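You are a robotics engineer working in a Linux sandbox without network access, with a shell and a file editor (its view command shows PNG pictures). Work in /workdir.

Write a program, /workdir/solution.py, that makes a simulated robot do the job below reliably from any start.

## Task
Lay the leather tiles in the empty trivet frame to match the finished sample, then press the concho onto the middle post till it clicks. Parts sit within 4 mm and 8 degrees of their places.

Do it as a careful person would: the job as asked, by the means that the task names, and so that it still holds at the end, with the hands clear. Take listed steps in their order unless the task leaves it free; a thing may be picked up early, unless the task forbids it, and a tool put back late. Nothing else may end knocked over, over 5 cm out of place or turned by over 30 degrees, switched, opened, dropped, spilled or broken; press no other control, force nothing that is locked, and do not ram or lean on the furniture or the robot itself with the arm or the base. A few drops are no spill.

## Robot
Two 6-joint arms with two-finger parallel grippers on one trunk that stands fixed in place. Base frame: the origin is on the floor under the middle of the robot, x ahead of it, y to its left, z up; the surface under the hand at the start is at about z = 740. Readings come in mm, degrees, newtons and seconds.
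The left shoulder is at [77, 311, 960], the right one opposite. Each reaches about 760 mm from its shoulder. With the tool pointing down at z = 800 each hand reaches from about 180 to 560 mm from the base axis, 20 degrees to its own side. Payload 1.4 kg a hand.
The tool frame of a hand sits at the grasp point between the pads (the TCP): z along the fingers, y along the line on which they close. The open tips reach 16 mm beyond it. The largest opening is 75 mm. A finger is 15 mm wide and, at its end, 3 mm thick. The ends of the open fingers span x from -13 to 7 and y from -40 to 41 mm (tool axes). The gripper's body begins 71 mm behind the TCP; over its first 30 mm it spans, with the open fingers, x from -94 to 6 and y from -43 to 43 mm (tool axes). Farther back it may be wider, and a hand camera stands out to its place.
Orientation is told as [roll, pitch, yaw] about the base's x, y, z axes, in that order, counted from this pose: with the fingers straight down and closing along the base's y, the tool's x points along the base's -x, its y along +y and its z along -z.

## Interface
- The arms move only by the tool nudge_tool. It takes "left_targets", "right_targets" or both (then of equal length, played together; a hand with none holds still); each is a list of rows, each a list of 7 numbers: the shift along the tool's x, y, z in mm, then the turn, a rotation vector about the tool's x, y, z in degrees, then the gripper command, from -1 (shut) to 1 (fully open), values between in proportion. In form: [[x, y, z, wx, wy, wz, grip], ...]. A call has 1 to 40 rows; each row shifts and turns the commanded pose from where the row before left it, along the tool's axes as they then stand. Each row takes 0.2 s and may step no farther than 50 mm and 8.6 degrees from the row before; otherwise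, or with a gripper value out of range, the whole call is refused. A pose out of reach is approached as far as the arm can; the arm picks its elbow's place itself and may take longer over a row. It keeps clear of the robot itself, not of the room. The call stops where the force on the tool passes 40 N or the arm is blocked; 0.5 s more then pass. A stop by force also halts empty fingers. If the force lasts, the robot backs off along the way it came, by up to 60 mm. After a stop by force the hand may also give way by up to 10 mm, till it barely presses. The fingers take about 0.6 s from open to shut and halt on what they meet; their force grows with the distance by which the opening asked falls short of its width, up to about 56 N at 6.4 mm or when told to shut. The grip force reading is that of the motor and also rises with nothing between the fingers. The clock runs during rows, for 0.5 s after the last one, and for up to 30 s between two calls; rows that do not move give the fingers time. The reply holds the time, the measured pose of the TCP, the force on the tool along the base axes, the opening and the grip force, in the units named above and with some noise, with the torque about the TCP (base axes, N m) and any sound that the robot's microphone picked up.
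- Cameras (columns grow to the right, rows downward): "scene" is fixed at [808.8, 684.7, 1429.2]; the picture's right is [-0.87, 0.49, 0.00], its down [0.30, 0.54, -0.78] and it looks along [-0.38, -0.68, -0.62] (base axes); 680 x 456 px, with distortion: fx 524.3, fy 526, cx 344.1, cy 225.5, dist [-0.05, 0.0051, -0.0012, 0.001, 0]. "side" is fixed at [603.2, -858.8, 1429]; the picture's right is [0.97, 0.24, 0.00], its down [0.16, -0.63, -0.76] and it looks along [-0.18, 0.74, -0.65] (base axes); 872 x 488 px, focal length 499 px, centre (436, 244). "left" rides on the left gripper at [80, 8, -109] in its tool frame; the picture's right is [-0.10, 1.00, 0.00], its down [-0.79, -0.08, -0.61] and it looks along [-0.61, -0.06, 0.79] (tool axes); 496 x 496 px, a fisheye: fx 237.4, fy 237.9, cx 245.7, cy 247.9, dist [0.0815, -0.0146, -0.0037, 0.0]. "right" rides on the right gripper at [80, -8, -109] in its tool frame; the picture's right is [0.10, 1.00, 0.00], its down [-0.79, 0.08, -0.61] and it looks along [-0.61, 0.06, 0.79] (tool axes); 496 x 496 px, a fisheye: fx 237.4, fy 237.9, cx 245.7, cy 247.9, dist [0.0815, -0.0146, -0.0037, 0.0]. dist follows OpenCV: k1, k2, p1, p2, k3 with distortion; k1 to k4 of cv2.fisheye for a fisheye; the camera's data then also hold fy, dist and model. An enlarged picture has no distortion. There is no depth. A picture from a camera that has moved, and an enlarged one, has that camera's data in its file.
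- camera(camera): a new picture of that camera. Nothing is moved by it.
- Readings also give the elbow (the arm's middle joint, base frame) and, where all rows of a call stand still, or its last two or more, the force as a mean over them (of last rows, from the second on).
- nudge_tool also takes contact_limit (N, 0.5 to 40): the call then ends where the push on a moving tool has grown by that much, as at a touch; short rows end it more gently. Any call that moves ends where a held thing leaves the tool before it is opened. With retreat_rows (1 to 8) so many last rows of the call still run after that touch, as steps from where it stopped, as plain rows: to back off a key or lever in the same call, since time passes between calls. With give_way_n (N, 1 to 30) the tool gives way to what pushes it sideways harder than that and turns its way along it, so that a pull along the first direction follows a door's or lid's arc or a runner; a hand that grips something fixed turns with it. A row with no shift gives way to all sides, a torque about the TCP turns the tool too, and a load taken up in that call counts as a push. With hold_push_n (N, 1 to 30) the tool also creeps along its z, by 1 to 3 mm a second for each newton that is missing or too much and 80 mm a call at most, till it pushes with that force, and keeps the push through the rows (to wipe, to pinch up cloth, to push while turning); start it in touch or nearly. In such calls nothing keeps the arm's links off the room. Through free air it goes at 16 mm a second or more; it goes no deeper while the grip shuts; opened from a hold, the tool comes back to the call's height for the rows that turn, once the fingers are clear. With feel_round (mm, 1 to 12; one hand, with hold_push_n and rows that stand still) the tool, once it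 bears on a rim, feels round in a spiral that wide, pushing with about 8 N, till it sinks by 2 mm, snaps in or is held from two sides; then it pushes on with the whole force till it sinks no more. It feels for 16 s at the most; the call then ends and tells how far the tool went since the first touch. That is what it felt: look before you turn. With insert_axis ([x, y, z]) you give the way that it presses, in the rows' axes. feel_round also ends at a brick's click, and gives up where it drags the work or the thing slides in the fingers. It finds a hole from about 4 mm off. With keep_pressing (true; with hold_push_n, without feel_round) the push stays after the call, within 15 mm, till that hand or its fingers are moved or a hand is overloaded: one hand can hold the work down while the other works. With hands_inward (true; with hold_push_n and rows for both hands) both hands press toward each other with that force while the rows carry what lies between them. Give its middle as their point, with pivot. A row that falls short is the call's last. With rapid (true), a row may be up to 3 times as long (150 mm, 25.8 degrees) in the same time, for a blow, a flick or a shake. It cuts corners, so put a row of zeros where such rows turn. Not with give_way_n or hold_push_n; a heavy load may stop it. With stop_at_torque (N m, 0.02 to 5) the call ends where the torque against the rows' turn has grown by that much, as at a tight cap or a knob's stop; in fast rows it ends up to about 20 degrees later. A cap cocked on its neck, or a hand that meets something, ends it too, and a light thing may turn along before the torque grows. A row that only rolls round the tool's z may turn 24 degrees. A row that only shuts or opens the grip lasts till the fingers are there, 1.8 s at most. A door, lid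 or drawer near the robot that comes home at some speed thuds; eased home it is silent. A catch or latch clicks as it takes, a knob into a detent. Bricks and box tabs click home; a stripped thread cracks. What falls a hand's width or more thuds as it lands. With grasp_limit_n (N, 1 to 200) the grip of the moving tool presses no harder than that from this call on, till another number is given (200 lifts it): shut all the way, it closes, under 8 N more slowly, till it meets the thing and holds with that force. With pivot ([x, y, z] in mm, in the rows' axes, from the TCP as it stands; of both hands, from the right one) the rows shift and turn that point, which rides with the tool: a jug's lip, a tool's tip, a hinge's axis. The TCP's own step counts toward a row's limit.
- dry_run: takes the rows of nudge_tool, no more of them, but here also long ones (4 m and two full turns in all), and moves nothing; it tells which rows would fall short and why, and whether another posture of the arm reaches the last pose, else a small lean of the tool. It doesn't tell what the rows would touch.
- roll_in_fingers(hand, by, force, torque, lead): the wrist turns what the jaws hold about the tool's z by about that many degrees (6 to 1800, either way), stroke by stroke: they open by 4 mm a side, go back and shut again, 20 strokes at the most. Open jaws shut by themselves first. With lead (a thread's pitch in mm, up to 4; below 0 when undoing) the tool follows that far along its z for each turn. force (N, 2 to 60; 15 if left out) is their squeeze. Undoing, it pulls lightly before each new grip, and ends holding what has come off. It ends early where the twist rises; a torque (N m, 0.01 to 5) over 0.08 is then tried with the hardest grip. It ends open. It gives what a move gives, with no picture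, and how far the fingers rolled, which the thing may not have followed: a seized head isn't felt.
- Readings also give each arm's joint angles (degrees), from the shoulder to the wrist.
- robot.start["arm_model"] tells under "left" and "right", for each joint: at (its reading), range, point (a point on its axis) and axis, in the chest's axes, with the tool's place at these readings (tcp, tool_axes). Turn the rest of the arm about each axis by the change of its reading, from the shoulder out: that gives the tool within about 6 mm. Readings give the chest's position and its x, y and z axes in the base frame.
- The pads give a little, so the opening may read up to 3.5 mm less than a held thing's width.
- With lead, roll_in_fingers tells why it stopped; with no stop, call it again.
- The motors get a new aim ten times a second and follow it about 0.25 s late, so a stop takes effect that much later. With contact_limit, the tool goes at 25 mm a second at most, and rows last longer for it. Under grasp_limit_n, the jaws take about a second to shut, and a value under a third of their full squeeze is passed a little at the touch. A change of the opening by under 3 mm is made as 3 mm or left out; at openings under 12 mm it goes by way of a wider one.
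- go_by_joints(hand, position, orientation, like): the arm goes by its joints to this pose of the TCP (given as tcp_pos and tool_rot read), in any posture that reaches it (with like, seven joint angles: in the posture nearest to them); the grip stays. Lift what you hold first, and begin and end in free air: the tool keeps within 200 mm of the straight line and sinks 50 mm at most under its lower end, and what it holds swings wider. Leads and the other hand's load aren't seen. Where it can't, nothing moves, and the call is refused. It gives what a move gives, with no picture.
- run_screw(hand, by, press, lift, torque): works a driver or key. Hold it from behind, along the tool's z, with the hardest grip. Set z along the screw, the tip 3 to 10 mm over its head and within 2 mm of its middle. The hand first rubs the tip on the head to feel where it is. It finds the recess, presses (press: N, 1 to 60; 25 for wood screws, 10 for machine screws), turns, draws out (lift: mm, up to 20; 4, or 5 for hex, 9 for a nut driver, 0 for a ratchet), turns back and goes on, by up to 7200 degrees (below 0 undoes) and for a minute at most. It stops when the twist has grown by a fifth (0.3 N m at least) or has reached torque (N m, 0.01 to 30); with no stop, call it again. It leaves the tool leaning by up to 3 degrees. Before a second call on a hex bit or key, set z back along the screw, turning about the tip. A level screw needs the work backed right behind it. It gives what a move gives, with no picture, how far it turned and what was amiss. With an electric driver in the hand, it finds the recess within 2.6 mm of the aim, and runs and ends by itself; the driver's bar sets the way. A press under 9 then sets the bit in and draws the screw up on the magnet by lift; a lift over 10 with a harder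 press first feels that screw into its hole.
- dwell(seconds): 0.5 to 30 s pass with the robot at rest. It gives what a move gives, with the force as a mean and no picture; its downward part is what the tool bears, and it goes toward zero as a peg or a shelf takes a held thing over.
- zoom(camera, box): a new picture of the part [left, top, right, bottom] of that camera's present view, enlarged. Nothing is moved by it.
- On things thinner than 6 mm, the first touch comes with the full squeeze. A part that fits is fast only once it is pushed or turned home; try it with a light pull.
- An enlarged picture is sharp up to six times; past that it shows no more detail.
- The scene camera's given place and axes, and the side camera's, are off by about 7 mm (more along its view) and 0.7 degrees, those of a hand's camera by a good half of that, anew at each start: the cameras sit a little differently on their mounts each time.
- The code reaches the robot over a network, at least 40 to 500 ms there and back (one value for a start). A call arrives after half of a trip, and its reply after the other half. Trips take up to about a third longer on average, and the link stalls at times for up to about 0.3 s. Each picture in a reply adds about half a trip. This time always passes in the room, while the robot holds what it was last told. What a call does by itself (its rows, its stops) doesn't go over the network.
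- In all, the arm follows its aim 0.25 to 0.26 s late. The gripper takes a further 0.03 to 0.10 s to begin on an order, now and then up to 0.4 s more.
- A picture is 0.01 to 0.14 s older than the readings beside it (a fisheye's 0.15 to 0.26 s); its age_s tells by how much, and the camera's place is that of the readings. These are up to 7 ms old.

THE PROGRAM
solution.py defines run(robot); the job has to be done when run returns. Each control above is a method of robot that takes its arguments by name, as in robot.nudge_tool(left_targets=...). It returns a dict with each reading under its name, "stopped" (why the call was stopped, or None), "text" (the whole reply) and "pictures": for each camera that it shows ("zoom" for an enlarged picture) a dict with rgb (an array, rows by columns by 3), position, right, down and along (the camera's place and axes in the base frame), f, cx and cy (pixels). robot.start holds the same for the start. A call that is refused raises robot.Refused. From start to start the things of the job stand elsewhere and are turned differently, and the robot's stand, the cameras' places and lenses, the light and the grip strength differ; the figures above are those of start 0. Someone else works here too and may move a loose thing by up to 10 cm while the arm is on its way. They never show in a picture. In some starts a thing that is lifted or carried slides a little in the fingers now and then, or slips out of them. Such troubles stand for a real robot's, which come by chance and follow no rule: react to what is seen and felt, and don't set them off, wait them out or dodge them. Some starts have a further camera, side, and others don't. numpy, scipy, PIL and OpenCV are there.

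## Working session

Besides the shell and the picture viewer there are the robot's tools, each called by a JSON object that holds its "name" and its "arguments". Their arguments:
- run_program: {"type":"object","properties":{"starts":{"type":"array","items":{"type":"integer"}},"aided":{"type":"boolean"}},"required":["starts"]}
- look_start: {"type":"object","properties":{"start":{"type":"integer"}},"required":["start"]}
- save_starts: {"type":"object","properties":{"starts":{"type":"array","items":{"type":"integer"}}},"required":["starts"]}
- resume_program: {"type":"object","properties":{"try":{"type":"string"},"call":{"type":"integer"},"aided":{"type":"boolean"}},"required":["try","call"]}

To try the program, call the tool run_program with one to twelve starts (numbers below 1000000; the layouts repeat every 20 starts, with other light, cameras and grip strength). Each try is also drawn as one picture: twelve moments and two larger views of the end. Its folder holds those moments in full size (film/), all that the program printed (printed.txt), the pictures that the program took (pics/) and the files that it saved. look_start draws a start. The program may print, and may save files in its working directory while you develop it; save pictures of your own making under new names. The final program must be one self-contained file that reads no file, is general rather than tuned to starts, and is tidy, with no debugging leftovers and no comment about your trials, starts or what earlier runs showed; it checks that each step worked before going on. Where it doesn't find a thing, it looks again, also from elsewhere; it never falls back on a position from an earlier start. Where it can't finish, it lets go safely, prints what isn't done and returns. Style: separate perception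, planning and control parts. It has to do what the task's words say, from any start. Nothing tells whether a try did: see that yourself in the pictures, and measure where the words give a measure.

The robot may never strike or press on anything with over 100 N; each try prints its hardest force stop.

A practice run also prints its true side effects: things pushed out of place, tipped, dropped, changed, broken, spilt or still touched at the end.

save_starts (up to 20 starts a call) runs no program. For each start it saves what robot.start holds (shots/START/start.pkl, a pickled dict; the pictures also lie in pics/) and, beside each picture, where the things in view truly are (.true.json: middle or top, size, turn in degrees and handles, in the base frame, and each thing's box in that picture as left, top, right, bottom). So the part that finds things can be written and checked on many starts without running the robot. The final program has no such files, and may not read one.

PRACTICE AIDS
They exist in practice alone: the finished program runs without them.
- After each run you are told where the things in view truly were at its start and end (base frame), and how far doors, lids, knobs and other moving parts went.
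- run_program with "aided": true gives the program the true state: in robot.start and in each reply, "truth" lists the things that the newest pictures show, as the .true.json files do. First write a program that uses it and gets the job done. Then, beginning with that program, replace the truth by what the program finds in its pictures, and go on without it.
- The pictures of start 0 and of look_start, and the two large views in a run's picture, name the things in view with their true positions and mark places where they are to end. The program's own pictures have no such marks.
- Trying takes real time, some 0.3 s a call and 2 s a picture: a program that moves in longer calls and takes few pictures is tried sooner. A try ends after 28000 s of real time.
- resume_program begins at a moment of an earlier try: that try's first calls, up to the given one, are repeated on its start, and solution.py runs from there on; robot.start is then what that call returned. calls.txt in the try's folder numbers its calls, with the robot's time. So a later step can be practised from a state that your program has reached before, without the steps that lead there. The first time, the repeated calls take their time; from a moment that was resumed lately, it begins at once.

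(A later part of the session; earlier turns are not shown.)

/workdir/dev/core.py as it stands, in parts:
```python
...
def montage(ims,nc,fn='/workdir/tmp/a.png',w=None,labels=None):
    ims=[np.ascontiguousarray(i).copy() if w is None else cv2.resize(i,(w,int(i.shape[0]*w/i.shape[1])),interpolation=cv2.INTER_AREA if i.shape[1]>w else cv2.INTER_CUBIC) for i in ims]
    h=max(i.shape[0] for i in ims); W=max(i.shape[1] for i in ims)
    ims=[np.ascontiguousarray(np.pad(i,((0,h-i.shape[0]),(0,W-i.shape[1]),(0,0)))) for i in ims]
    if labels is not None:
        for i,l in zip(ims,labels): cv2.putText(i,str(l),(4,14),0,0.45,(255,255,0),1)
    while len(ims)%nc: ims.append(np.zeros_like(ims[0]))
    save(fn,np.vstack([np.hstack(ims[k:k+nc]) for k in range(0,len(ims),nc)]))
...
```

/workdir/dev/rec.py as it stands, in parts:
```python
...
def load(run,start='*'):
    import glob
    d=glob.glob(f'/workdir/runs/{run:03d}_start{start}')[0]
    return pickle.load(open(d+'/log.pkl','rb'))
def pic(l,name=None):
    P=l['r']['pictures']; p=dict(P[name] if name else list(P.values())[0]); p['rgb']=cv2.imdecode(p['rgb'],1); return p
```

```bash
cd /workdir && cat src/50_control.py; cat dev/footer.py dev/devhooks.py dev/rp.py dev/sm.py dev/core.py dev/rec.py
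```

```text
# ======================================================================================
# Control
# ======================================================================================

GRIP_FORCE = 20.0
MOST_ROWS = 40


class Setback(Exception):
    """A step didn't work out, and has to be planned anew."""


class Hand:
    """Moves one arm to poses of its true tool, and takes pictures with its camera."""

    def __init__(self, robot, side):
        self.robot, self.side = robot, side
        self.arm = TrueArm(robot.start, side)
        self.lens = Picture(robot.start['pictures'][side], None)
        self.outward = 1 if side == 'left' else -1
        self.opening = FULL_OPENING
        self.lag = np.zeros(6)      # by this much the command has to lead the reading
        self.parked = False
        self.take_in(robot.start)
        self.aim = self.read

    def take_in(self, reply):
        self.reply, self.read = reply, read_pose(reply, self.side)
        self.joints = self.arm.ideal.solve(self.read)
        if self.joints is None:
            self.joints = np.array(reply[self.side + '_joint angles'])[JOINTS]

    @property
    def tool(self):
        return self.arm.tool(self.joints)

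    @property
    def width(self):
        return self.reply[self.side + '_gripper_width']

    def aim_for(self, tool):
        joints = self.arm.joints_for(tool)
        if joints is None:
            raise Setback('a pose is out of reach')
        due = self.arm.ideal.forward(joints)
        return pose(turn(self.lag[3:]) @ due[:3, :3], due[:3, 3] + self.lag[:3])

    def send(self, aims, still, **options):
        """Commands poses as they are read, and then some rows at rest."""
        steps = []
        for start, goal in zip([self.aim, *aims], aims):
            way = between(start, goal)
            if np.linalg.norm(way[:3]) > 48 or np.linalg.norm(way[3:]) > 8.3:
                steps += line(start, goal, 40)
            else:
                steps.append(goal)
        steps += [steps[-1] if steps else self.aim] * still
        grip = 2 * self.opening / FULL_OPENING - 1
        self.parked = False
        for first in range(0, len(steps), MOST_ROWS):
            part = steps[first:first + MOST_ROWS]
            rows = [[*between(a, b).tolist(), grip] for a, b in zip([self.aim, *part], part)]
            self.take_in(self.robot.nudge_tool(**{self.side + '_targets': rows}, **options))
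            self.aim = part[-1]
            if self.reply['stopped']:
                self.aim = self.read
                raise Setback(f'the {self.side} hand stopped: {self.reply["stopped"]}')
            if any('out of reach' in key for key in self.reply):
                self.aim = self.read
                raise Setback(f'the {self.side} hand fell short')

    def follow(self, tools, trust):
        """Goes through poses; trust tells how far the lag that it ends with is to be believed."""
        self.send([self.aim_for(tool) for tool in tools], still=1)
        lag = np.concatenate([(self.aim - self.read)[:3, 3],
                              turn_of(self.aim[:3, :3] @ self.read[:3, :3].T)])
        self.lag += trust * (lag - self.lag)

    def move(self, goal, step=4.0, trust=0.6):
        self.follow(line(self.tool, goal, step), trust)

    def travel(self, goal, obstacles, load=None):
        points = hand_points(self.opening)
        points = points if load is None else np.vstack([points, load])
        self.follow(route(self.arm, self.tool, goal, points, obstacles), 1.0)

    def set_opening(self, opening, rows=2):
        self.opening = min(opening, FULL_OPENING)
        self.send([], rows, grasp_limit_n=GRIP_FORCE)

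    def picture(self, reply):
        data, = reply['pictures'].values()
        return Picture(data, self.arm.camera(self.joints), self.joints)

    def look_about(self):
        return self.picture(self.robot.camera(camera=self.side))

    def look_at(self, point, radius):
        """An enlarged picture of what lies within some radius of a point."""
        local = carry(inverse(self.arm.camera(self.joints)), point)
        half = np.clip(self.lens.focal[0] * np.arctan(radius / np.linalg.norm(local)), 41, 150)
        middle = np.clip(self.lens.pixels(local), self.lens.centre - 215 + half,
                         self.lens.centre + 215 - half)
        return self.zoom(middle, half)

    def zoom(self, middle, half):
        box = [round(value) + sign * round(half) for sign in (-1, 1) for value in middle]
        return self.picture(self.robot.zoom(camera=self.side, box=box))

    def look_at_fingertips(self):
        tips = [[0, side * FULL_OPENING / 2, TIP / 2] for side in (-1, 1)]
        return [self.zoom(middle, 41)
                for middle in self.lens.pixels(carry(inverse(self.arm.given_mount), tips))]


class Job:
    def __init__(self, robot):
        self.hands = [Hand(robot, side) for side in ('left', 'right')]
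        self.arms = [hand.arm for hand in self.hands]
        self.bench = Bench()
        self.sightings = []
        self.failures = collections.Counter()

    # ---- getting about ----

    def park(self, hand):
        if not hand.parked:
            hand.opening = FULL_OPENING
            hand.travel(pose(leaning(0, 0), (230, 500 * hand.outward, 1000)), self.bench.obstacles())
            hand.parked = True

    def bring(self, hand, goal, load=None):
        """Takes one hand to a pose, with the other one out of its way."""
        for other in self.hands:
            if other is not hand:
                self.park(other)
        hand.travel(goal, self.bench.obstacles(), load)

    def view(self, point, hands=None, **options):
        """Brings a hand to where it sees a point. Returns that hand, or None."""
        for hand in hands or sorted(self.hands, key=lambda hand: hand.parked * 60
                                    - hand.outward * point[1]):
            tool = viewpoint(hand.arm, point, self.bench.obstacles(), **options)
            if tool is not None:
                hand.opening = FULL_OPENING
                self.bring(hand, tool)
                return hand
        return None

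    # ---- keeping track ----

    def remember(self, hand, picture, thing, height):
        seen = inverse(picture.pose) @ thing.pose
        self.sightings.append(Sighting(hand.arm, picture.joints, seen, thing, height))

    def recalibrate(self):
        calibrate(self.arms, self.sightings)
        for sighting in self.sightings:
            sighting.thing.pose = sighting.place()

    def note_tiles(self, hand, picture, stitches, height=LOOSE_TOP):
        """Enters the tiles of a picture in the list of loose ones. Returns their entries."""
        bench, noted = self.bench, []
        for tile in find_tiles(stitches, picture.pose, height):
            if bench.is_on_sample(tile.pose) or self.is_laid(tile):
                continue
            for known in [known for known in bench.loose if known not in noted
                          and known.is_like(tile) and apart(known.pose, tile.pose) < 30]:
                place = tile.pose_near(known.pose)
                if abs(between(known.pose, place)[5]) < 10 and tile not in bench.loose:
                    known.pose, tile = place, known
                else:
                    bench.loose.remove(known)
            if tile not in bench.loose:
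                bench.loose.append(tile)
            level = tilt_of(tile.pose) < 7 and not bench.is_on_frame(tile.pose, 30)
            self.remember(hand, picture, tile, LOOSE_TOP if level and tile.quality > 0.75 else None)
            noted.append(tile)
        return noted

    def is_laid(self, tile):
        return any(laid.is_like(tile) and apart(self.bench.frame.pose @ laid.pose, tile.pose) < 9
                   and tile.pose[2, 3] < self.bench.frame.pose[2, 3] + 7
                   for laid in self.bench.laid.values())

    def look_for_tiles(self, hand, point, radius=125):
        picture = hand.look_at(point, radius)
        stitches = find_stitches(picture, shift(*point), 1.3 * radius)
        return self.note_tiles(hand, picture, stitches, point[2])

    # ---- finding things ----

    def find_fingertips(self, hand):
        """Measures where the camera sits on the hand, from the fingertips before several grounds."""
        pictures = []
        for x, y in ((300, 330), (380, 260), (460, 330), (380, 400), (330, 200), (450, 200)):
            self.view((x, y * hand.outward, LOOSE_TOP), [hand])
            pictures.append(hand.look_at_fingertips())
            rays = [find_fingertip(row, inward) for row, inward in zip(zip(*pictures), (1, -1))]
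            if len(pictures) > 1 and all(ray is not None for ray in rays):
                hand.arm.set_tip_mount(mount_from_fingertips(hand.arm.given_mount, np.array(rays)))
                return
        raise Setback(f'the {hand.side} fingertips are not seen')

    def survey(self, offset=0.0):
        """Looks over the whole table, patch by patch."""
        for hand in self.hands:
            for row, y in enumerate((510, 340, 170, 0)):
                for x in (270, 410, 550, 690)[::-1 if row % 2 else 1]:
                    point = np.array([x - offset, (y + offset) * hand.outward, LOOSE_TOP])
                    if self.view(point, [hand]):
                        self.look_for_tiles(hand, point)
                self.recalibrate()

    def find_frame(self):
        """Spots the frame in a wide picture, and then measures all its sides from above."""
        for x, y in ((330, 0), (300, 120), (300, -120), (450, 100), (450, -100)):
            hand = self.view((x, y, LOOSE_TOP), distance=320)
            score, guess = spot_frame(hand.look_about()) if hand else (0, None)
            hand = self.view(guess[:3, 3]) if score > 0.12 else None
            if hand is None:
                continue
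            picture = hand.look_at(guess[:3, 3], 135)
            stitches = find_stitches(picture, guess, RIM_OUTER + 20)
            for doubt in (7, 3):
                fit = fit_frame(picture, guess, stitches, list(self.bench.laid.values()),
                                self.bench.loose, doubt)
                guess = fit.pose
            if fit.sides.min() > 20:
                self.bench.frame = Frame(guess)
                self.remember(hand, picture, self.bench.frame, LOOSE_TOP + FRAME_RISE)
                self.recalibrate()
                return
        raise Setback('the frame is not found')

    def see_frame(self, hand, picture, stitches, others):
        """Measures the frame and the laid tiles anew."""
        frame, laid = self.bench.frame, list(self.bench.laid.values())
        others = others + [tile for tile in self.bench.loose if apart(tile.pose, frame.pose) < 170]
        fit = fit_frame(picture, frame.pose, stitches, laid, others)
        if min(fit.sides[::2].max(), fit.sides[1::2].max()) + fit.stitches / 5 < 20:
            raise Setback('the frame is not where it was')
        frame.pose = fit.pose
        for tile, place in zip(laid, fit.places):
            tile.pose = place
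        self.remember(hand, picture, frame, LOOSE_TOP + FRAME_RISE)
        return fit

    def find_sample(self):
        """Reads the star's colours from the sample, which stands raised and slanted."""
        bench = self.bench
        raised_tiles = sorted((tile for tile in bench.loose if tilt_of(tile.pose) > 7),
                              key=lambda tile: -tile.pose[2, 3])
        for tile in raised_tiles[:6]:
            group = [other for other in raised_tiles if apart(other.pose, tile.pose) < 160]
            point = np.mean([other.pose[:3, 3] for other in group], axis=0)
            hand = self.view(point, distance=260)
            if hand is None:
                continue
            picture = hand.look_at(point, 120)
            stitches = find_stitches(picture, pose(tile.pose[:3, :3], point), 150)
            seen = find_tiles(stitches, picture.pose, point[2])
            sample = read_sample(stitches, picture.pose, seen + group)
            if sample is not None:
                bench.sample, colours = sample
                for slot, colour in zip(bench.slots, colours):
                    slot.colour = colour
                bench.loose = [tile for tile in bench.loose if not bench.is_on_sample(tile.pose)]
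                return
        raise Setback('the sample is not found')

    def search_about(self, place):
        """Looks for tiles round a place where one was lost."""
        for dx, dy in ((0, 0), (-80, 80), (80, 80), (80, -80), (-80, -80)):
            point = np.array([place[0, 3] + dx, place[1, 3] + dy, LOOSE_TOP])
            hand = self.view(point) if self.bench.lacking() else None
            if hand is not None:
                self.look_for_tiles(hand, point)

    # ---- handling a tile ----

    def see_again(self, hand, tile, place):
        """Looks at a tile that the hand is about to take. Returns its pose."""
        if tile not in self.look_for_tiles(hand, place[:3, 3], 75) or apart(tile.pose, place) > 15:
            if tile in self.bench.loose and apart(tile.pose, place) < 15:
                self.bench.loose.remove(tile)
            raise Setback(f'the {tile.shape.name} has moved')
        return tile.pose_near(place)

    def take(self, hand, move):
        """Pinches a tile. Returns it in the tool's axes."""
        tile, grip, place = move.tile, move.grip, move.place
        hand.opening = grip.width + SPARE_OPENING
        self.bring(hand, shift(z=HOVER) @ place @ grip.pose)
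        place = self.see_again(hand, tile, place)
        if self.bench.obstacles(tile).gap(carry(place @ grip.pose, hand_points(hand.opening))) < 0:
            raise Setback('the fingers have no room')
        for height, tolerance in ((10, 2.0), (0, 1.3)):
            for _ in range(3):
                hand.move(shift(z=height) @ place @ grip.pose)
                place = self.see_again(hand, tile, place)
                miss = between(place, shift(z=-height) @ hand.tool @ inverse(grip.pose))
                if np.abs(miss[:3]).max() < tolerance and np.abs(miss[3:]).max() < 2:
                    break
            else:
                raise Setback('the fingers do not get to the tile')
        self.bench.loose.remove(tile)
        if tilt_of(place) < 3 and not self.bench.is_on_frame(place, 45):
            self.bench.spots.append(place)
        hand.set_opening(0, rows=6)
        if not grip.width - 5 < hand.width < grip.width + 2:
            raise Setback(f'the grip is {hand.width} mm wide')
        hold = inverse(hand.tool) @ place
        hold[1, 3] = inverse(grip.pose)[1, 3]
        return tile.placed(hold)

    def see_held(self, hand, held, picture, stitches):
        """Measures how the tile sits in the fingers. Returns it in the base frame."""
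        guess = hand.tool @ held.pose
        fits = [fit_tile(held.shape, guess, picture.pose, stitches)[0]]
        if fits[0].quality < 0.6:
            fits += [tile for tile in find_tiles(stitches, picture.pose, guess[2, 3])
                     if tile.shape is held.shape]
        fits = [fit for fit in fits if np.linalg.norm((fit.pose - guess)[:3, 3]) < 12]
        fit = max(fits, key=lambda fit: fit.quality, default=None)
        if fit is None or fit.quality < 0.4 or hand.width < 15:
            raise Setback(f'the {held.shape.name} is not seen in the fingers')
        held.pose = inverse(hand.tool) @ fit.pose_near(guess)
        return held.placed(hand.tool @ held.pose)

    def see_over_frame(self, hand, held):
        """Measures the frame and the held tile in one picture. Returns the tile in the frame."""
        frame = self.bench.frame
        picture = hand.look_at(carry(hand.tool, [25, 0, TIP]), 100)
        stitches = find_stitches(picture, frame.pose @ shift(z=5), RIM_OUTER + 10)
        tile = self.see_held(hand, held, picture, stitches)
        self.see_frame(hand, picture, stitches, [tile])
        return inverse(frame.pose) @ tile.pose

    def steer(self, hand, held, goal, tolerance, trust=0.6):
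        """Brings the held tile to a pose in the frame. Returns what it still misses it by."""
        for _ in range(5):
            hand.move(self.bench.frame.pose @ goal @ inverse(held.pose), trust=trust)
            miss = between(goal, self.see_over_frame(hand, held))
            if np.hypot(*miss[:2]) < tolerance and abs(miss[2]) < 1.2 and max(abs(miss[3:])) < 1.2:
                break
        return miss

    def lay(self, hand, held, slot, width):
        """Lowers a tile beside its place, slides it home over the rim and lets it sink."""
        bench, frame = self.bench, self.bench.frame
        target = slot.placed(frame.pose @ slot.pose)
        cost, place = put_cost(hand.arm, target, held.pose, width, bench.obstacles())
        if cost == np.inf:
            raise Setback('the slot is out of reach')
        target = slot.placed(inverse(frame.pose) @ place)
        entry = entry_for(target, bench.laid.values())
        self.bring(hand, frame.pose @ shift(z=HOVER) @ entry @ inverse(held.pose), underside(held))
        self.see_over_frame(hand, held)
        entry = entry_for(target, bench.laid.values())
        self.steer(hand, held, shift(z=TILE_THICKNESS + 3) @ entry, 1.3)
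        sliding = shift(z=TILE_THICKNESS + 0.6 * RIM_TOP)
        if self.steer(hand, held, sliding @ entry, 2.5, trust=0.4)[2] > 1.5:
            raise Setback('the tile does not get between its neighbours')
        self.steer(hand, held, sliding @ target.pose, 0.8)
        rise = release_height(frame.pose @ target.pose @ inverse(held.pose), width,
                              bench.obstacles(margin=1.2))
        if self.steer(hand, held, shift(z=rise) @ target.pose, 1.2, trust=0.4)[2] > 1.5:
            raise Setback('the tile does not sink into the frame')
        self.let_go(hand, width)
        picture = hand.look_at(carry(frame.pose, target.pose[:3, 3]), 100)
        stitches = find_stitches(picture, frame.pose, RIM_OUTER + 10)
        tile = fit_tile(held.shape, frame.pose @ target.pose, picture.pose, stitches)[0]
        self.see_frame(hand, picture, stitches, [tile])
        tile = tile.placed(inverse(frame.pose) @ tile.pose)
        if tile.quality < 0.5 or bench.slot_of(tile) is not slot:
            raise Setback('the tile does not lie in its place')
        bench.laid[slot] = tile.placed(levelled(tile.pose, 0))

    def let_go(self, hand, width):
        hand.set_opening(width + RELEASE_OPENING)
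        hand.move(shift(z=HOVER) @ hand.tool, step=6)

    def set_down(self, hand, held, spot, width):
        """Lays a held tile on the board."""
        cost, place = put_cost(hand.arm, spot, held.pose, width, self.bench.obstacles())
        if cost == np.inf:
            raise Setback('the spot is out of reach')
        self.bring(hand, shift(z=HOVER) @ place @ inverse(held.pose), underside(held))
        picture = hand.look_at(carry(hand.tool, [0, 0, TIP]), 75)
        self.see_held(hand, held, picture, find_stitches(picture, hand.tool @ held.pose, 60))
        hand.move(shift(z=5) @ place @ inverse(held.pose))
        hand.move(place @ inverse(held.pose), step=2, trust=0)
        self.let_go(hand, width)
        self.look_for_tiles(hand, place[:3, 3], 75)

    def lay_tiles(self):
        bench = self.bench
        for _ in range(3 * len(bench.slots)):
            if not bench.open_slots():
                return
            self.recalibrate()
            move = Planner(self.arms, bench, self.failures).next_move()
            if move is None:
                raise Setback('no tile can be taken')
            hand = self.hands[self.arms.index(move.arm)]
            try:
                held = self.take(hand, move)
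                if move.slot:
                    self.lay(hand, held, move.slot, move.grip.width)
                else:
                    self.set_down(hand, held, move.spot, move.grip.width)
            except Setback as setback:
                print(setback)
                if hand.opening == 0:
                    self.let_go(hand, move.grip.width)
                self.search_about(hand.tool)

    def run(self):
        for hand in self.hands:
            self.find_fingertips(hand)
        self.survey()
        self.find_frame()
        self.find_sample()
        self.lay_tiles()
        for hand in self.hands:
            self.park(hand)


def run(robot):
    Job(robot).run()


# ---- development only ----
import sys as _sys; _sys.path.insert(0, '/workdir/dev')
import devhooks as _dh
_MAX = 4
run = _dh.wrap(globals())
import pickle, traceback, time, numpy as np, cv2, sys, builtins
from rec import Rec
def instrument(G, robot, out):
    """Logs what the program believes (dev only)."""
    Job=G['Job']; f=lambda a,n=1:' '.join(f'%.{n}f'%v for v in np.ravel(a))
    def log(*a): out.append('[%d] '%(len(robot.log)-1)+' '.join(map(str,a)))
    G['_log']=log
    def patch(cls,name,before=None,after=None):
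        if not hasattr(cls,name): return
        o=getattr(cls,name)
        def g(self,*a,**k):
            if before: before(self,*a,**k)
            r=o(self,*a,**k)
            if after: after(self,r,*a,**k)
            return r
        setattr(cls,name,g)
    pitch=lambda g:round(G['tilt_of'](g.pose@G['pose'](G['FINGERS_DOWN'])))
    patch(Job,'take',lambda s,h,m,*a:log('TAKE',h.side,m.tile.shape.name,m.tile.colour,f(m.place[:3,3],0),'pitch',pitch(m.grip),'slot',s.bench.slots.index(m.slot) if m.slot else 'RELAY','cost %.0f'%m.cost),
          lambda s,r,h,m,*a:log('  held w',h.width,'of',m.grip.width,'F',h.reply[h.side+'_finger_force']))
    patch(Job,'see_again',None,lambda s,r,h,t,p:log('  tile',f(r[:3,3]),'tilt %.1f q %.2f'%(G['tilt_of'](r),t.quality),'d',f(G['between'](p,r)),'tips',f((G['inverse'](r)@h.tool@G['shift'](z=16))[:3,3])))
    def b(s,h,held,*a): s._h=held.pose
    patch(Job,'see_held',b,lambda s,r,h,held,*a:np.abs(G['between'](s._h,held.pose)).max()>0.4 and log('  hold change',f(G['between'](s._h,held.pose))))
    def b2(s,h,*a): s._f=s.bench.frame.pose
    patch(Job,'see_frame',b2,lambda s,r,h,*a:log('  frame',f(r.pose[:3,3]),'d',f(G['between'](s._f,r.pose)),r.sides,r.stitches))
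    patch(Job,'find_frame',None,lambda s,r:log('FRAME',f(s.bench.frame.pose[:3,3])))
    def b3(s,h,held,goal,*a,**k): s._g=goal
    patch(Job,'steer',b3,lambda s,r,h,held,goal,*a,**k:log(' steer z %.1f'%goal[2,3],'miss',f(r)))
    patch(Job,'lay',None,lambda s,r,h,held,slot,*a:log('LAID',f(G['between'](slot.pose,s.bench.laid[slot].pose_near(slot.pose))[[0,1,5]])))
    patch(Job,'survey',None,lambda s,r,*a,**k:log('SURVEY',len(s.bench.loose),f(s.arms[0].errors),'|',f(s.arms[1].errors)))
    patch(Job,'find_sample',None,lambda s,r:log('SAMPLE',f(s.bench.sample[:3,3]),[x.colour for x in s.bench.slots[:8]],'loose',len(s.bench.loose)))
    si=G['Setback'].__init__
    def init(self,*a):
        si(self,*a); log('SETBACK',*a)
        if sum('SETBACK' in o for o in out)>G.get('_MAX',99): raise Done('too many setbacks')
    G['Setback'].__init__=init
    ji=Job.__init__
    def jinit(self,*a): ji(self,*a); G['_job']=self
    Job.__init__=jinit
def wrap(G):
    inner=G['run']
    def run(robot):
        robot=Rec(robot); out=[]
        instrument(G,robot,out); t0=time.time()
        try: inner(robot)
        except Exception: print(traceback.format_exc()[-1500:])
        finally:
            robot.done(); open('trace.txt','w').write('\n'.join(out)+'\n'); print('calls',len(robot.log),'real %.0f s'%(time.time()-t0))
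    return run
class Done(Exception): pass
class Replay:
    """Feeds a logged run back to the program."""
    class Refused(Exception): pass
    def __init__(s,L,until=None):
        s.L=L; s.log=[L[0]]; s.start=s._full(L[0]['r']); s.until=until or len(L)-1
    def _full(s,r):
        r=dict(r)
        if r.get('pictures'): r['pictures']={k:{**p,'rgb':cv2.imdecode(p['rgb'],1)} for k,p in r['pictures'].items()}
        return r
    def __getattr__(s,name):
        def call(**kw):
            if len(s.log)>s.until: raise Done('end')
            l=s.L[len(s.log)]
            if l['name']!=name: raise Done(f'diverged at {len(s.log)}: {name} for {l["name"]}')
            s.log.append(l); return s._full(l['r'])
        return call
def replay(G,L,until=None,show=True):
    robot=Replay(L,until); out=[]; instrument(G,robot,out); G['_robot']=robot
    try: G['run'](robot)
    except Done as e: out.append(str(e))
    finally:
        if show: print('\n'.join(out))
    return G['_job']
import sys; sys.path.insert(0,'/workdir/dev')
from core import *
import core, devhooks
from rec import load, pic
def replay(run,start,until=None,show=False):
    return devhooks.replay(core.__dict__,load(run,start),until,show)
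def P(L,i,job):
    """picture i of a log with the job's calibration"""
    d=pic(L[i]); h=[h for h in job.hands if h.side==L[i]['kw']['camera']][0]; a=h.arm
    q=a.ideal.solve(read_camera(d)@inverse(a.given_mount)); return Picture(d,a.camera(q),q)
def draw_frame(p,F,im=None,laid=()):
    im=p.rgb.copy() if im is None else im
    for r,z,c in ((RIM_OUTER,RIM_TOP,(0,255,0)),(RIM_INNER,RIM_TOP,(0,255,255))):
        c4=square(r); pts=np.vstack([np.linspace(a,b,20) for a,b in zip(c4,np.roll(c4,-1,0))])
        Q=p.pixels(carry(inverse(p.pose)@F,at_height(pts,z)))
        for q in Q:
            if abs(q).max()<2000: cv2.circle(im,tuple(np.rint(q*16).astype(int)),12,c,-1,cv2.LINE_AA,4)
    return im
"""short summary of traces: sm.py RUN"""
import sys,glob,re
for d in sorted(glob.glob(f'/workdir/runs/{int(sys.argv[1]):03d}_start*')):
    try: T=open(d+'/trace.txt').read().splitlines()
    except Exception: print(d,'no trace'); continue
    out=[];cur=''
    for l in T:
        m=re.match(r'\[(\d+)\] +(.*)',l)
        if not m: continue
        i,t=m.groups(); w=t.split()
        if w[0]=='TAKE': cur=f"{w[1][0].upper()}{w[w.index('slot')+1]}/{w[w.index('pitch')+1]}"; i0=int(i)
        elif w[0]=='LAID': out.append(f"{cur}({(int(i)-i0)//2};{(float(w[1])**2+float(w[2])**2)**.5:.1f})")
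        elif w[0]=='SETBACK': out.append(f"\n   !![{i}] {cur} {t[8:110]}\n  ")
        elif w[0] in('CONCHO','PRESS','FINAL','NOTE'): out.append(f"\n   [{i}] {t[:150]}")
    print(d.split('/')[-1],' '.join(out))
import glob,sys,pickle,time,json
for _f in sorted(glob.glob('/workdir/src/*.py')):
    exec(compile(open(_f).read(),_f,'exec'))
np.set_printoptions(suppress=True,precision=2,linewidth=200)
def campose(p):
    U,_,V=np.linalg.svd(np.array([p['right'],p['down'],p['along']]).T); return pose(U@V,p['position'])
def save(fn,rgb): cv2.imwrite(fn,np.ascontiguousarray(rgb[...,::-1]))
def montage(ims,nc,fn='/workdir/tmp/a.png',w=None,labels=None):
    ims=[np.ascontiguousarray(i).copy() if w is None else cv2.resize(i,(w,int(i.shape[0]*w/i.shape[1])),interpolation=cv2.INTER_AREA if i.shape[1]>w else cv2.INTER_CUBIC) for i in ims]
    h=max(i.shape[0] for i in ims); W=max(i.shape[1] for i in ims)
    ims=[np.ascontiguousarray(np.pad(i,((0,h-i.shape[0]),(0,W-i.shape[1]),(0,0)))) for i in ims]
    if labels is not None:
        for i,l in zip(ims,labels): cv2.putText(i,str(l),(4,14),0,0.45,(255,255,0),1)
    while len(ims)%nc: ims.append(np.zeros_like(ims[0]))
    save(fn,np.vstack([np.hstack(ims[k:k+nc]) for k in range(0,len(ims),nc)]))
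def draw(pic,st=None,tiles=()):
    im=pic.rgb.copy()
    if st is not None and len(st):
        for p,t in zip(pic.pixels(st.rays),st.thread): cv2.circle(im,tuple(np.rint(p).astype(int)),1,(0,255,0) if t>0 else (0,0,255),-1)
    for t in tiles:
        P=pic.pixels(carry(inverse(pic.pose)@t.pose,at_height(t.shape.outline)))
        cv2.polylines(im,[np.rint(P*16).astype(np.int32)],True,(255,0,255),1,cv2.LINE_AA,4)
    return im
def truth(s):
    th={}
    for f in glob.glob(f'/workdir/shots/{s%20}/pics/*.true.json'):
        for t in json.load(open(f))['things']: th[tuple(t['centre'])]=t
    return list(th.values())
import pickle, numpy as np, cv2, time
class Rec:
    """Logs every call of the robot (dev only)."""
    def __init__(s,robot,pics=True):
        s._r=robot; s.start=robot.start; s.Refused=robot.Refused; s.log=[dict(name='start',kw={},r=s._slim(robot.start),tag='')]; s.tag=''; s.extra={}; s.truth=robot.start.get('truth')
    def _slim(s,r):
        r=dict(r)
        if r.get('pictures'):
            r['pictures']={k:{**p,'rgb':cv2.imencode('.png',np.asarray(p['rgb']),[cv2.IMWRITE_PNG_COMPRESSION,1])[1]} for k,p in r['pictures'].items()}
        return r
    def __getattr__(s,name):
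        f=getattr(s._r,name)
        def call(**kw):
            r=f(**kw); s.log.append(dict(name=name,kw=kw,r=s._slim(r),tag=s.tag,**s.extra))
            if r.get('truth'): s.truth=r['truth']
            return r
        return call
    def note(s,**kw): s.log[-1].update(kw)
    def done(s): pickle.dump(s.log,open('log.pkl','wb'))
def load(run,start='*'):
    import glob
    d=glob.glob(f'/workdir/runs/{run:03d}_start{start}')[0]
    return pickle.load(open(d+'/log.pkl','rb'))
def pic(l,name=None):
    P=l['r']['pictures']; p=dict(P[name] if name else list(P.values())[0]); p['rgb']=cv2.imdecode(p['rgb'],1); return p
```

```bash
cd /workdir && ls runs; ls runs/012_start3 runs/012_start3/film; cat tmp/t14.py; cat tmp/t19.py; python dev/sm.py 12; head -30 runs/012_start3/trace.txt; cat dev/exp2.py | head -80
```

```text
002_start1
003_start0
004_start0
005_start0
006_start0
007_start1
007_start2
007_start3
007_start5
008_start3
009_start3
010_start3
011_start3
012_start12
012_start3
runs/012_start3:
calls.txt
film
film.png
log.pkl
pics
printed.txt
solution.py
trace.txt

runs/012_start3/film:
00_0s.png
01_26s.png
02_63s.png
03_88s.png
04_112s.png
05_166s.png
06_216s.png
07_299s.png
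08_381s.png
09_474s.png
10_660s.png
11_732s.png
import sys; sys.path.insert(0,'/workdir/dev')
from core import *
st=pickle.load(open('shots/0/start.pkl','rb'))
arms=[TrueArm(st,h) for h in('left','right')]
def tiles_of(s):
    out=[];n={1:0,-1:0}
    for t in truth(s):
        sh=[x for x in SHAPES if x.name in t['name']][0]
        yaw=t['yaw']+{DIAMOND:0,SQUARE:45,TRIANGLE:180}[sh]
        T=upright(*t['centre'][:2],760,yaw)@shift(-1.95 if sh is TRIANGLE else 0)
        out.append(Tile(sh,T,''))
    D=sorted([t for t in out if t.shape is DIAMOND],key=lambda t:-t.pose[1,3])
    rng=np.random.default_rng(s)
    for side,(a,b) in ((D[:4],('red','teal')),(D[4:],('teal','red'))):
        k=rng.integers(4)
        for i,t in enumerate(side): t.colour=b if i==k else a
    return out
def frame_of(s,tiles):
    best=None
    for x in (375,425,475):
        for y in range(-105,96,10):
            pts=np.vstack([carry(t.pose,at_height(t.shape.border))[:,:2] for t in tiles])
            d=min((np.abs(pts-[x,y]).max(1)-90).min(),(np.abs(pts-[x+220,y]).max(1)-100).min(),np.hypot(*(pts-[x-160,y]).T).min()-13)
            if best is None or d>best[0]: best=(d,x,y)
    return best
if __name__=='__main__':
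  for s,off in itertools.product(range(20),(-19,0)):
    b=Bench(); b.loose=tiles_of(s); d,x,y=frame_of(s,b.loose)
    x+=off
    for t in b.loose: t.pose=shift(off)@t.pose
    b.frame=Frame(upright(x,y,769)); b.sample=pose(turn([0,-14,0]),(x+220,y,790)); b.concho=shift(x-160,y,765)
    for k,sl in enumerate(b.slots[:8]): sl.colour='red' if k%2==0 else 'teal'
    out=[];t0=time.time()
    for it in range(25):
        if not b.open_slots(): break
        m=Planner(arms,b,collections.Counter()).next_move()
        if m is None: out.append('STUCK '+str([(t.shape.name,t.pose[:2,3].round()) for t in b.loose])); break
        b.loose.remove(m.tile); b.spots.append(m.tile.pose)
        pit=round(tilt_of(m.grip.pose@pose(FINGERS_DOWN)))
        if m.slot: b.laid[m.slot]=m.slot
        else: b.loose.append(m.spot)
        if pit>12 and m.tile.pose[0,3]<230 or not m.slot: out.append('%s%s%s:%d'%('LR'[arms.index(m.arm)],b.slots.index(m.slot) if m.slot else '*RELAY*','',pit))
    print(s,off,len(truth(s)),(round(d),x,y),' '.join(out),round(time.time()-t0,1))
import sys; sys.path.insert(0,'/workdir/dev')
from rp import *
import re
run,s=int(sys.argv[1]),sys.argv[2]
L=load(run,s); idx=[int(a) for a in sys.argv[3:]] or [int(m) for m in re.findall(r'\[(\d+)\] SETBACK',open(f'runs/{run:03d}_start{s}/trace.txt').read())]
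idx=[max(j for j in range(i+1) if L[j]['name'] in('zoom','camera')) for i in idx]
montage([pic(L[i])['rgb'] for i in idx],min(len(idx),3),labels=idx)
012_start12 L0/0(18;0.9) 
   !![129] L1/10 the diamond has moved
   L1/10(13;0.8) L2/0(11;0.6) R3/0(11;0.5) L4/0(12;0.4) R5/15(14;1.3) R6/15(12;1.1) R7/0(12;0.7) L8/0(10;0.9) L9/0(15;0.6) 
   !![357] R10/0 the square has moved
   
   !![361] R10/0 the square has moved
   R10/0(18;0.7) 
   !![401] R11/0 the square has moved
   
   !![405] R11/0 the square has moved
  
012_start3 L0/0(15;0.6) L2/0(10;0.5) L3/0(11;0.7) L4/0(15;0.6) R5/0(14;0.7) R6/0(10;0.1) R7/0(11;1.3) R1/0(16;0.7) L8/0(15;0.7) L9/0(13;0.9) R10/0(13;0.5) R11/0(18;0.9) R12/0(15;0.4) L13/0(13;0.2) L14/0(15;0.4) R15/0(14;1.2)
[80] SURVEY 26 -2.6 0.0 5.6 0.1 -0.9 -0.0 0.0 1.2 -0.0 2.1 -0.5 1.0 0.0 -0.5 -0.0 | 2.6 -0.0 5.5 -0.0 -1.3 0.0 -0.0 1.5 -0.1 3.9 1.7 1.0 0.1 -0.1 0.0
[84] FRAME 362.5 -7.3 767.4
[86] SAMPLE 589.2 -7.7 797.6 ['red', 'teal', 'red', 'teal', 'red', 'teal', 'red', 'teal'] loose 16
[86] TAKE left diamond red 225 307 761 pitch 0 slot 0 cost 5
[89]   tile 223.5 305.3 761.0 tilt 0.7 q 0.93 d 0.7 -2.1 0.4 0.5 0.3 -0.2 tips -2.7 1.2 20.6
[91]   tile 223.7 304.9 760.8 tilt 0.7 q 0.93 d 0.4 0.1 -0.3 -0.0 0.2 -0.0 tips 1.0 0.3 6.4
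[93]   tile 223.6 305.7 761.0 tilt 0.6 q 0.93 d -0.7 0.1 0.2 0.1 0.1 0.3 tips 1.5 0.4 -4.4
[95]   tile 223.7 305.8 760.9 tilt 0.6 q 0.93 d -0.1 0.1 -0.1 0.0 -0.1 -0.1 tips 0.3 -0.5 -5.0
[96]   held w 30.1 of 30.6 F 16.8
[98]   frame 360.4 -7.0 767.6 d -2.1 0.3 0.2 0.3 -0.0 -0.2 [100 118  78  99] 0
[100]   frame 360.1 -7.1 767.4 d -0.3 -0.1 -0.2 0.0 -0.0 -0.0 [106 111  62  90] 0
[100]  steer z 14.0 miss 0.6 -0.9 -0.7 -0.2 0.1 0.0
[102]   frame 360.0 -7.0 767.3 d -0.1 0.1 -0.2 0.0 -0.0 -0.0 [109 106  54  79] 0
[102]  steer z 8.7 miss -0.3 -0.4 -1.0 -0.1 -0.0 -0.0
[104]   frame 360.2 -7.2 768.0 d 0.3 -0.2 0.7 0.0 -0.1 -0.1 [109 105  60  79] 0
[106]   frame 360.1 -6.9 767.9 d -0.1 0.2 -0.1 -0.0 -0.0 0.1 [109 106  58  91] 0
[108]   frame 360.1 -7.0 768.0 d -0.0 -0.1 0.1 0.0 0.0 -0.0 [109 106  59  90] 0
[108]  steer z 8.7 miss -0.3 -0.2 -0.6 0.0 0.1 -0.0
[110]   frame 360.0 -7.0 767.9 d -0.1 0.0 -0.1 -0.0 -0.0 -0.1 [110 101  43  69] 0
[112]   frame 359.7 -6.6 767.7 d -0.2 0.4 -0.2 -0.0 0.0 0.0 [110 101  37  73] 0
[114]   frame 360.0 -6.7 768.0 d 0.2 -0.1 0.2 0.0 0.0 -0.0 [110  99  40  67] 0
[114]  steer z -0.0 miss 0.1 0.4 0.2 0.0 -0.1 0.0
[117]   frame 360.7 -6.3 768.2 d 0.8 0.4 0.2 -0.1 -0.1 0.0 [118  89   6  53] 0
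[117] LAID 0.3 0.5 0.0
[117] TAKE left diamond red 363 139 762 pitch 0 slot 2 cost 2
[119]   tile 363.3 138.7 759.7 tilt 0.2 q 0.93 d 0.4 0.2 -2.0 0.4 0.2 0.3 tips -1.2 0.3 23.9
[121]   tile 362.7 137.1 759.5 tilt 0.1 q 0.93 d 0.9 -1.4 -0.2 0.1 0.0 -0.2 tips -1.2 0.8 6.3
[123]   tile 362.5 136.9 758.9 tilt 0.0 q 0.93 d 0.0 -0.3 -0.5 0.0 0.0 -0.0 tips 0.6 0.4 -4.7
[124]   held w 30.1 of 30.6 F 15.9
[126]   hold change 0.1 -0.1 0.6 0.7 0.2 -0.5
import sys; sys.path.insert(0,'/workdir/dev')
from core import *
from rec import Rec
def lean(p,yaw,pitch=0): return pose(turn([0,0,yaw])@turn([0,-pitch,0])@FINGERS_DOWN,p)
def read_pose(r,h): return pose(Rotation.from_euler('xyz',r[h+'_tool_rot'],degrees=True).as_matrix()@FINGERS_DOWN,r[h+'_tcp_pos'])
class H:
    def __init__(s,robot,h):
        s.robot=robot; s.h=h; s.arm=Arm(robot.start,h); s.r=robot.start; s.aim=read_pose(s.r,h); s.grip=1
        s.lens=Picture(s.r['pictures'][h],None); s.mount=inverse(s.aim)@campose(s.r['pictures'][h])
    def send(s,poses,still=1,**kw):
        rows=[]
        for T in poses: rows.append([*map(float,between(s.aim,T)),s.grip]); s.aim=T
        rows+=[[0,0,0,0,0,0,s.grip]]*still
        for i in range(0,len(rows),40): s.r=s.robot.nudge_tool(**{s.h+'_targets':rows[i:i+40]},**kw)
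        s.robot.note(h=s.h,aim=s.aim)
        if s.r['stopped']: print('STOP',s.h,s.r['stopped'],s.aim[:3,3])
    def go(s,T,**kw):
        a,b=s.arm.solve(s.aim),s.arm.solve(T)
        if s.arm.slack(b)<3: print('unreach',T[:3,3]); return False
        n=1
        while True:
            P=[s.arm.forward(a+(b-a)*k/n) for k in range(n+1)]
            st=np.array([between(x,y) for x,y in zip(P,P[1:])])
            if np.linalg.norm(st[:,:3],axis=1).max()<42 and np.linalg.norm(st[:,3:],axis=1).max()<8: break
            n+=1
        s.send(P[1:-1]+[T],**kw); return True
    def zoom(s,box,**kw):
        r=s.robot.zoom(camera=s.h,box=[int(b) for b in box]); s.robot.note(h=s.h,aim=s.aim,reading={k:v for k,v in s.r.items() if k not in('pictures','truth','text')},**kw)
    def zat(s,P,w,**kw):
        u,v=np.clip(s.lens.pixels(carry(inverse(read_pose(s.r,s.h)@s.mount),P)),w,496-w); s.zoom([u-w,v-w,u+w,v+w],**kw)
def run(robot):
    robot=Rec(robot)
    try: work(robot)
    finally: robot.done()
def work(robot):
    Hs={h:H(robot,h) for h in('left','right')}; SG=dict(left=1,right=-1)
    truth={}
    def upd():
        for t in robot.truth or []: truth[(t['name'],round(t['centre'][0]/20),round(t['centre'][1]/20))]=t
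    upd()
    for h,x in Hs.items(): x.go(lean([230,500*SG[h],1000],0))
    for h,x in Hs.items():
        sg=SG[h]
        for p,pit in (([300,270*sg,930],0),([410,270*sg,930],0),([500,270*sg,940],5),([560,270*sg,950],22)):
            x.go(lean(p,0,pit)); robot.tag='wide'; robot.camera(camera=h); robot.note(h=h); upd()
            robot.tag='survey'
            for u in (40,175,310): x.zoom([u,70,u+150,220])
        x.go(lean([400,270*sg,900],0))
        mine=[t for t in truth.values() if t['centre'][1]*sg>-60 and np.hypot(t['centre'][0]-60,t['centre'][1]-300*sg)<560 and t['centre'][0]>260]
        for k,t in enumerate(mine[:7]):
            c=t['centre']; az=np.degrees(np.arctan2(c[1]-300*sg,c[0]-60)); r=np.hypot(c[0]-60,c[1]-300*sg)
            for rel in ([0,70],[-70,30],[-30,100],[-100,0])[k%4]:
                for pit in (0,15,30):
                    T=lean([c[0],c[1],815],az+rel,pit)
                    if x.arm.slack(x.arm.solve(T))>6: break
                else: continue
                x.go(shift(z=45)@x.aim if x.aim[2,3]<850 else x.aim,still=0); x.go(shift(z=45)@T,still=0); x.go(T)
                robot.tag='tile'; x.zat(np.array([c[0],c[1],760.]),70,tile=t)
                if k<2:
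                    robot.tag='tip'
                    for y in (-37.5,37.5): x.zat(carry(read_pose(x.r,h),[0,y,8]),41,y=y)
        c=mine[0]['centre']; az=np.degrees(np.arctan2(c[1]-300*sg,c[0]-60))
        if h=='right':
            c=sorted(mine,key=lambda t:abs(np.hypot(t['centre'][0]-60,t['centre'][1]-300*sg)-400))[0]['centre']; az=np.degrees(np.arctan2(c[1]-300*sg,c[0]-60))
            T=lean([c[0],c[1],800],az+20); x.go(shift(z=45)@x.aim,still=0); x.go(shift(z=60)@T,still=0); x.go(T); q=x.arm.solve(T)
            robot.tag='step'
            for k in [0,1,2,3,4,5,4,3,2,1,0,-1,0,1,2,3]:
                x.send([x.arm.forward(q+k*0.25*np.array([1,-1,1,1,1,1]))]); x.zat(np.array([c[0],c[1],760.]),70)
            x.go(shift(z=60)@T)
        else: x.go(shift(z=60)@x.aim)
        x.go(lean([230,500*sg,1000],0))
    r=robot.dry_run(right_targets=[[0,0,10,0,0,0,1]]); print(r['text'], [k for k in r])
```

View /workdir/start0/pics/000_scene.png

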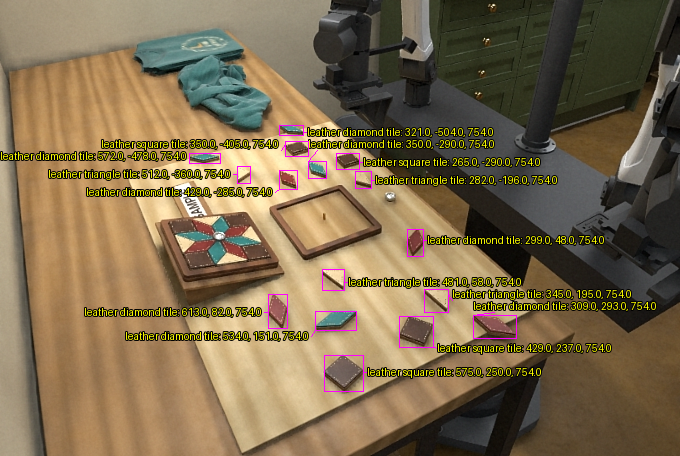

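```bash
cd /workdir && cat > tmp/c1.py <<'E'
import sys; sys.path.insert(0,'/workdir/dev')
from rp import *
ims=[];lab=[]
for run,idx in ((5,(49,50)),(6,range(15,23))):
    L=load(run,0); Z=[l for l in L if l['name'] in('zoom','camera')]
    for i in idx:
        p=pic(Z[i]); ims.append(p['rgb']); lab.append(f'{run}:{i} {Z[i]["tag"]}'); print(run,i,Z[i]['kw'],p['rgb'].shape,np.round(p['position']),np.round(p['along'],2),p['f'])
montage(ims,4,w=400,labels=lab)
E
python tmp/c1.py
```

```text
Traceback (most recent call last):
  File "/workdir/tmp/c1.py", line 5, in <module>
    L=load(run,0); Z=[l for l in L if l['name'] in('zoom','camera')]
                                      ~^^^^^^^^
KeyError: 'name'
```

View /workdir/tmp/a.png

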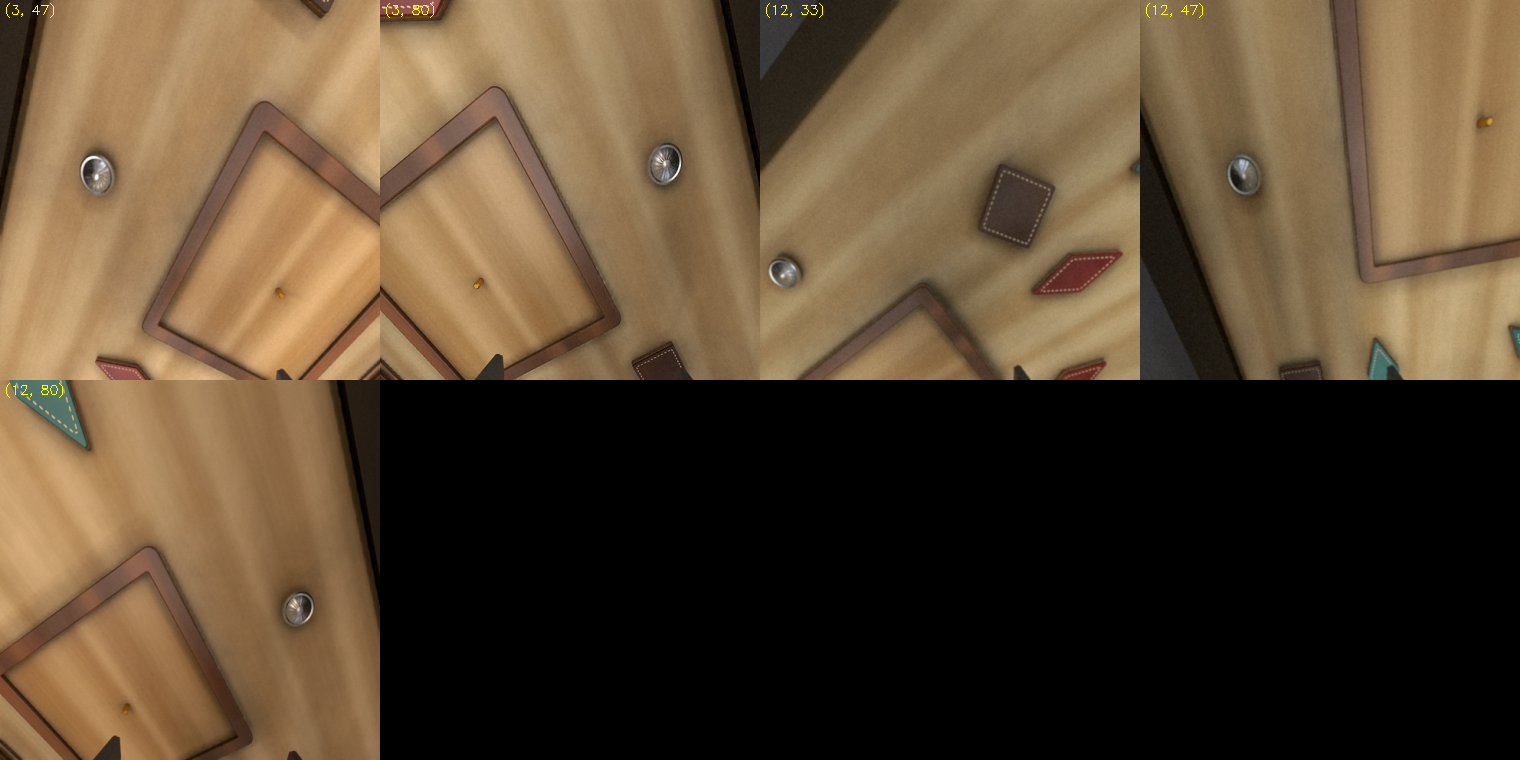

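View /workdir/runs/012_start3/film/11_732s.png

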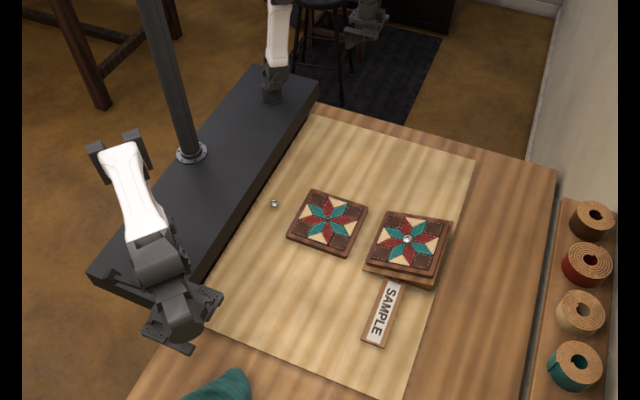

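```bash
cd /workdir && cat > tmp/c1.py <<'E'
import sys; sys.path.insert(0,'/workdir/dev')
from rp import *
ims=[];lab=[]
for run,idx in ((5,(49,50)),(6,range(15,23))):
    L=load(run,0); print(L[1].keys()); Z=[l for l in L if l.get('r',{}).get('pictures')]
    for i in idx:
        p=pic(Z[i]); ims.append(p['rgb']); lab.append(f'{run}:{i}'); print(run,i,p['rgb'].shape,np.round(p['position']),np.round(p['along'],2),p['f'])
im=cv2.imread('runs/012_start3/film/11_732s.png')[170:300,275:465,::-1]
ims.append(im); lab.append('end')
montage(ims,4,w=400,labels=lab)
E
python tmp/c1.py; ls runs/006_start0/pics | head -50; python - <<'E'
import pickle
L=pickle.load(open('/workdir/runs/006_start0/log.pkl','rb')); print(len(L)); print([ (k,type(v)) for k,v in L[5].items()])
E
```

```text
dict_keys(['kind', 'h', 'cmd', 'r'])
000_left.json
000_left.png
000_right.json
000_right.png
000_scene.json
000_scene.png
000_side.json
000_side.png
003_zoom.json
003_zoom.png
004_zoom.json
004_zoom.png
005_zoom.json
005_zoom.png
006_zoom.json
006_zoom.png
009_zoom.json
009_zoom.png
010_zoom.json
010_zoom.png
011_zoom.json
011_zoom.png
017_zoom.json
017_zoom.png
018_zoom.json
018_zoom.png
021_zoom.json
021_zoom.png
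022_zoom.json
022_zoom.png
026_zoom.json
026_zoom.png
027_zoom.json
027_zoom.png
030_zoom.json
030_zoom.png
031_zoom.json
031_zoom.png
039_zoom.json
039_zoom.png
040_zoom.json
040_zoom.png
042_zoom.json
042_zoom.png
043_zoom.json
043_zoom.png
046_zoom.json
046_zoom.png
047_zoom.json
047_zoom.png
54
[('kind', <class 'str'>), ('tag', <class 'str'>), ('cam', <class 'str'>), ('box', <class 'list'>), ('pic', <class 'dict'>), ('truth', <class 'list'>), ('r', <class 'dict'>)]Traceback (most recent call last):
  File "/workdir/tmp/c1.py", line 7, in <module>
    p=pic(Z[i]); ims.append(p['rgb']); lab.append(f'{run}:{i}'); print(run,i,p['rgb'].shape,np.round(p['position']),np.round(p['along'],2),p['f'])
          ~^^^
IndexError: list index out of range
```

```bash
cd /workdir && cat > tmp/c1.py <<'E'
import sys; sys.path.insert(0,'/workdir/dev')
from rp import *
ims=[];lab=[]
for run,idx in ((5,(49,50)),(6,range(15,23))):
    L=load(run,0); Z=[l for l in L if 'pic' in l]
    for i in idx:
        p=Z[i]['pic']; rgb=p['rgb'] if p['rgb'].ndim==3 else cv2.imdecode(p['rgb'],1); ims.append(rgb); lab.append(f'{run}:{i}'); print(run,i,rgb.shape,np.round(p['position']),np.round(p['along'],2),p['f'])
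im=cv2.imread('runs/012_start3/film/11_732s.png')[170:300,275:465,::-1]
ims.append(im); lab.append('end')
montage(ims,4,w=400,labels=lab)
E
python tmp/c1.py
```

```text
5 49 (496, 496, 3) [ 207. -114.  910.] [ 0.61  0.07 -0.79] 1279.5
5 50 (496, 496, 3) [ 153. -185.  866.] [ 0.65  0.6  -0.47] 1328.9
6 15 (496, 496, 3) [ 189. -112.  909.] [ 0.61  0.07 -0.79] 1340.0
6 16 (496, 496, 3) [ 189. -112.  909.] [ 0.61  0.07 -0.79] 303.6
6 17 (496, 496, 3) [ 250. -181.  898.] [ 0.15  0.59 -0.79] 1349.5
6 18 (496, 496, 3) [ 250. -181.  898.] [ 0.15  0.59 -0.79] 272.4
6 19 (496, 496, 3) [ 278. -253.  832.] [-0.06  0.95 -0.3 ] 1345.7
6 20 (496, 496, 3) [ 278. -253.  832.] [-0.06  0.95 -0.3 ] 260.3
6 21 (496, 496, 3) [ 246. -184.  875.] [ 0.14  0.6  -0.79] 942.4
6 22 (496, 496, 3) [ 240. -183.  875.] [ 0.12  0.6  -0.79] 939.6
```

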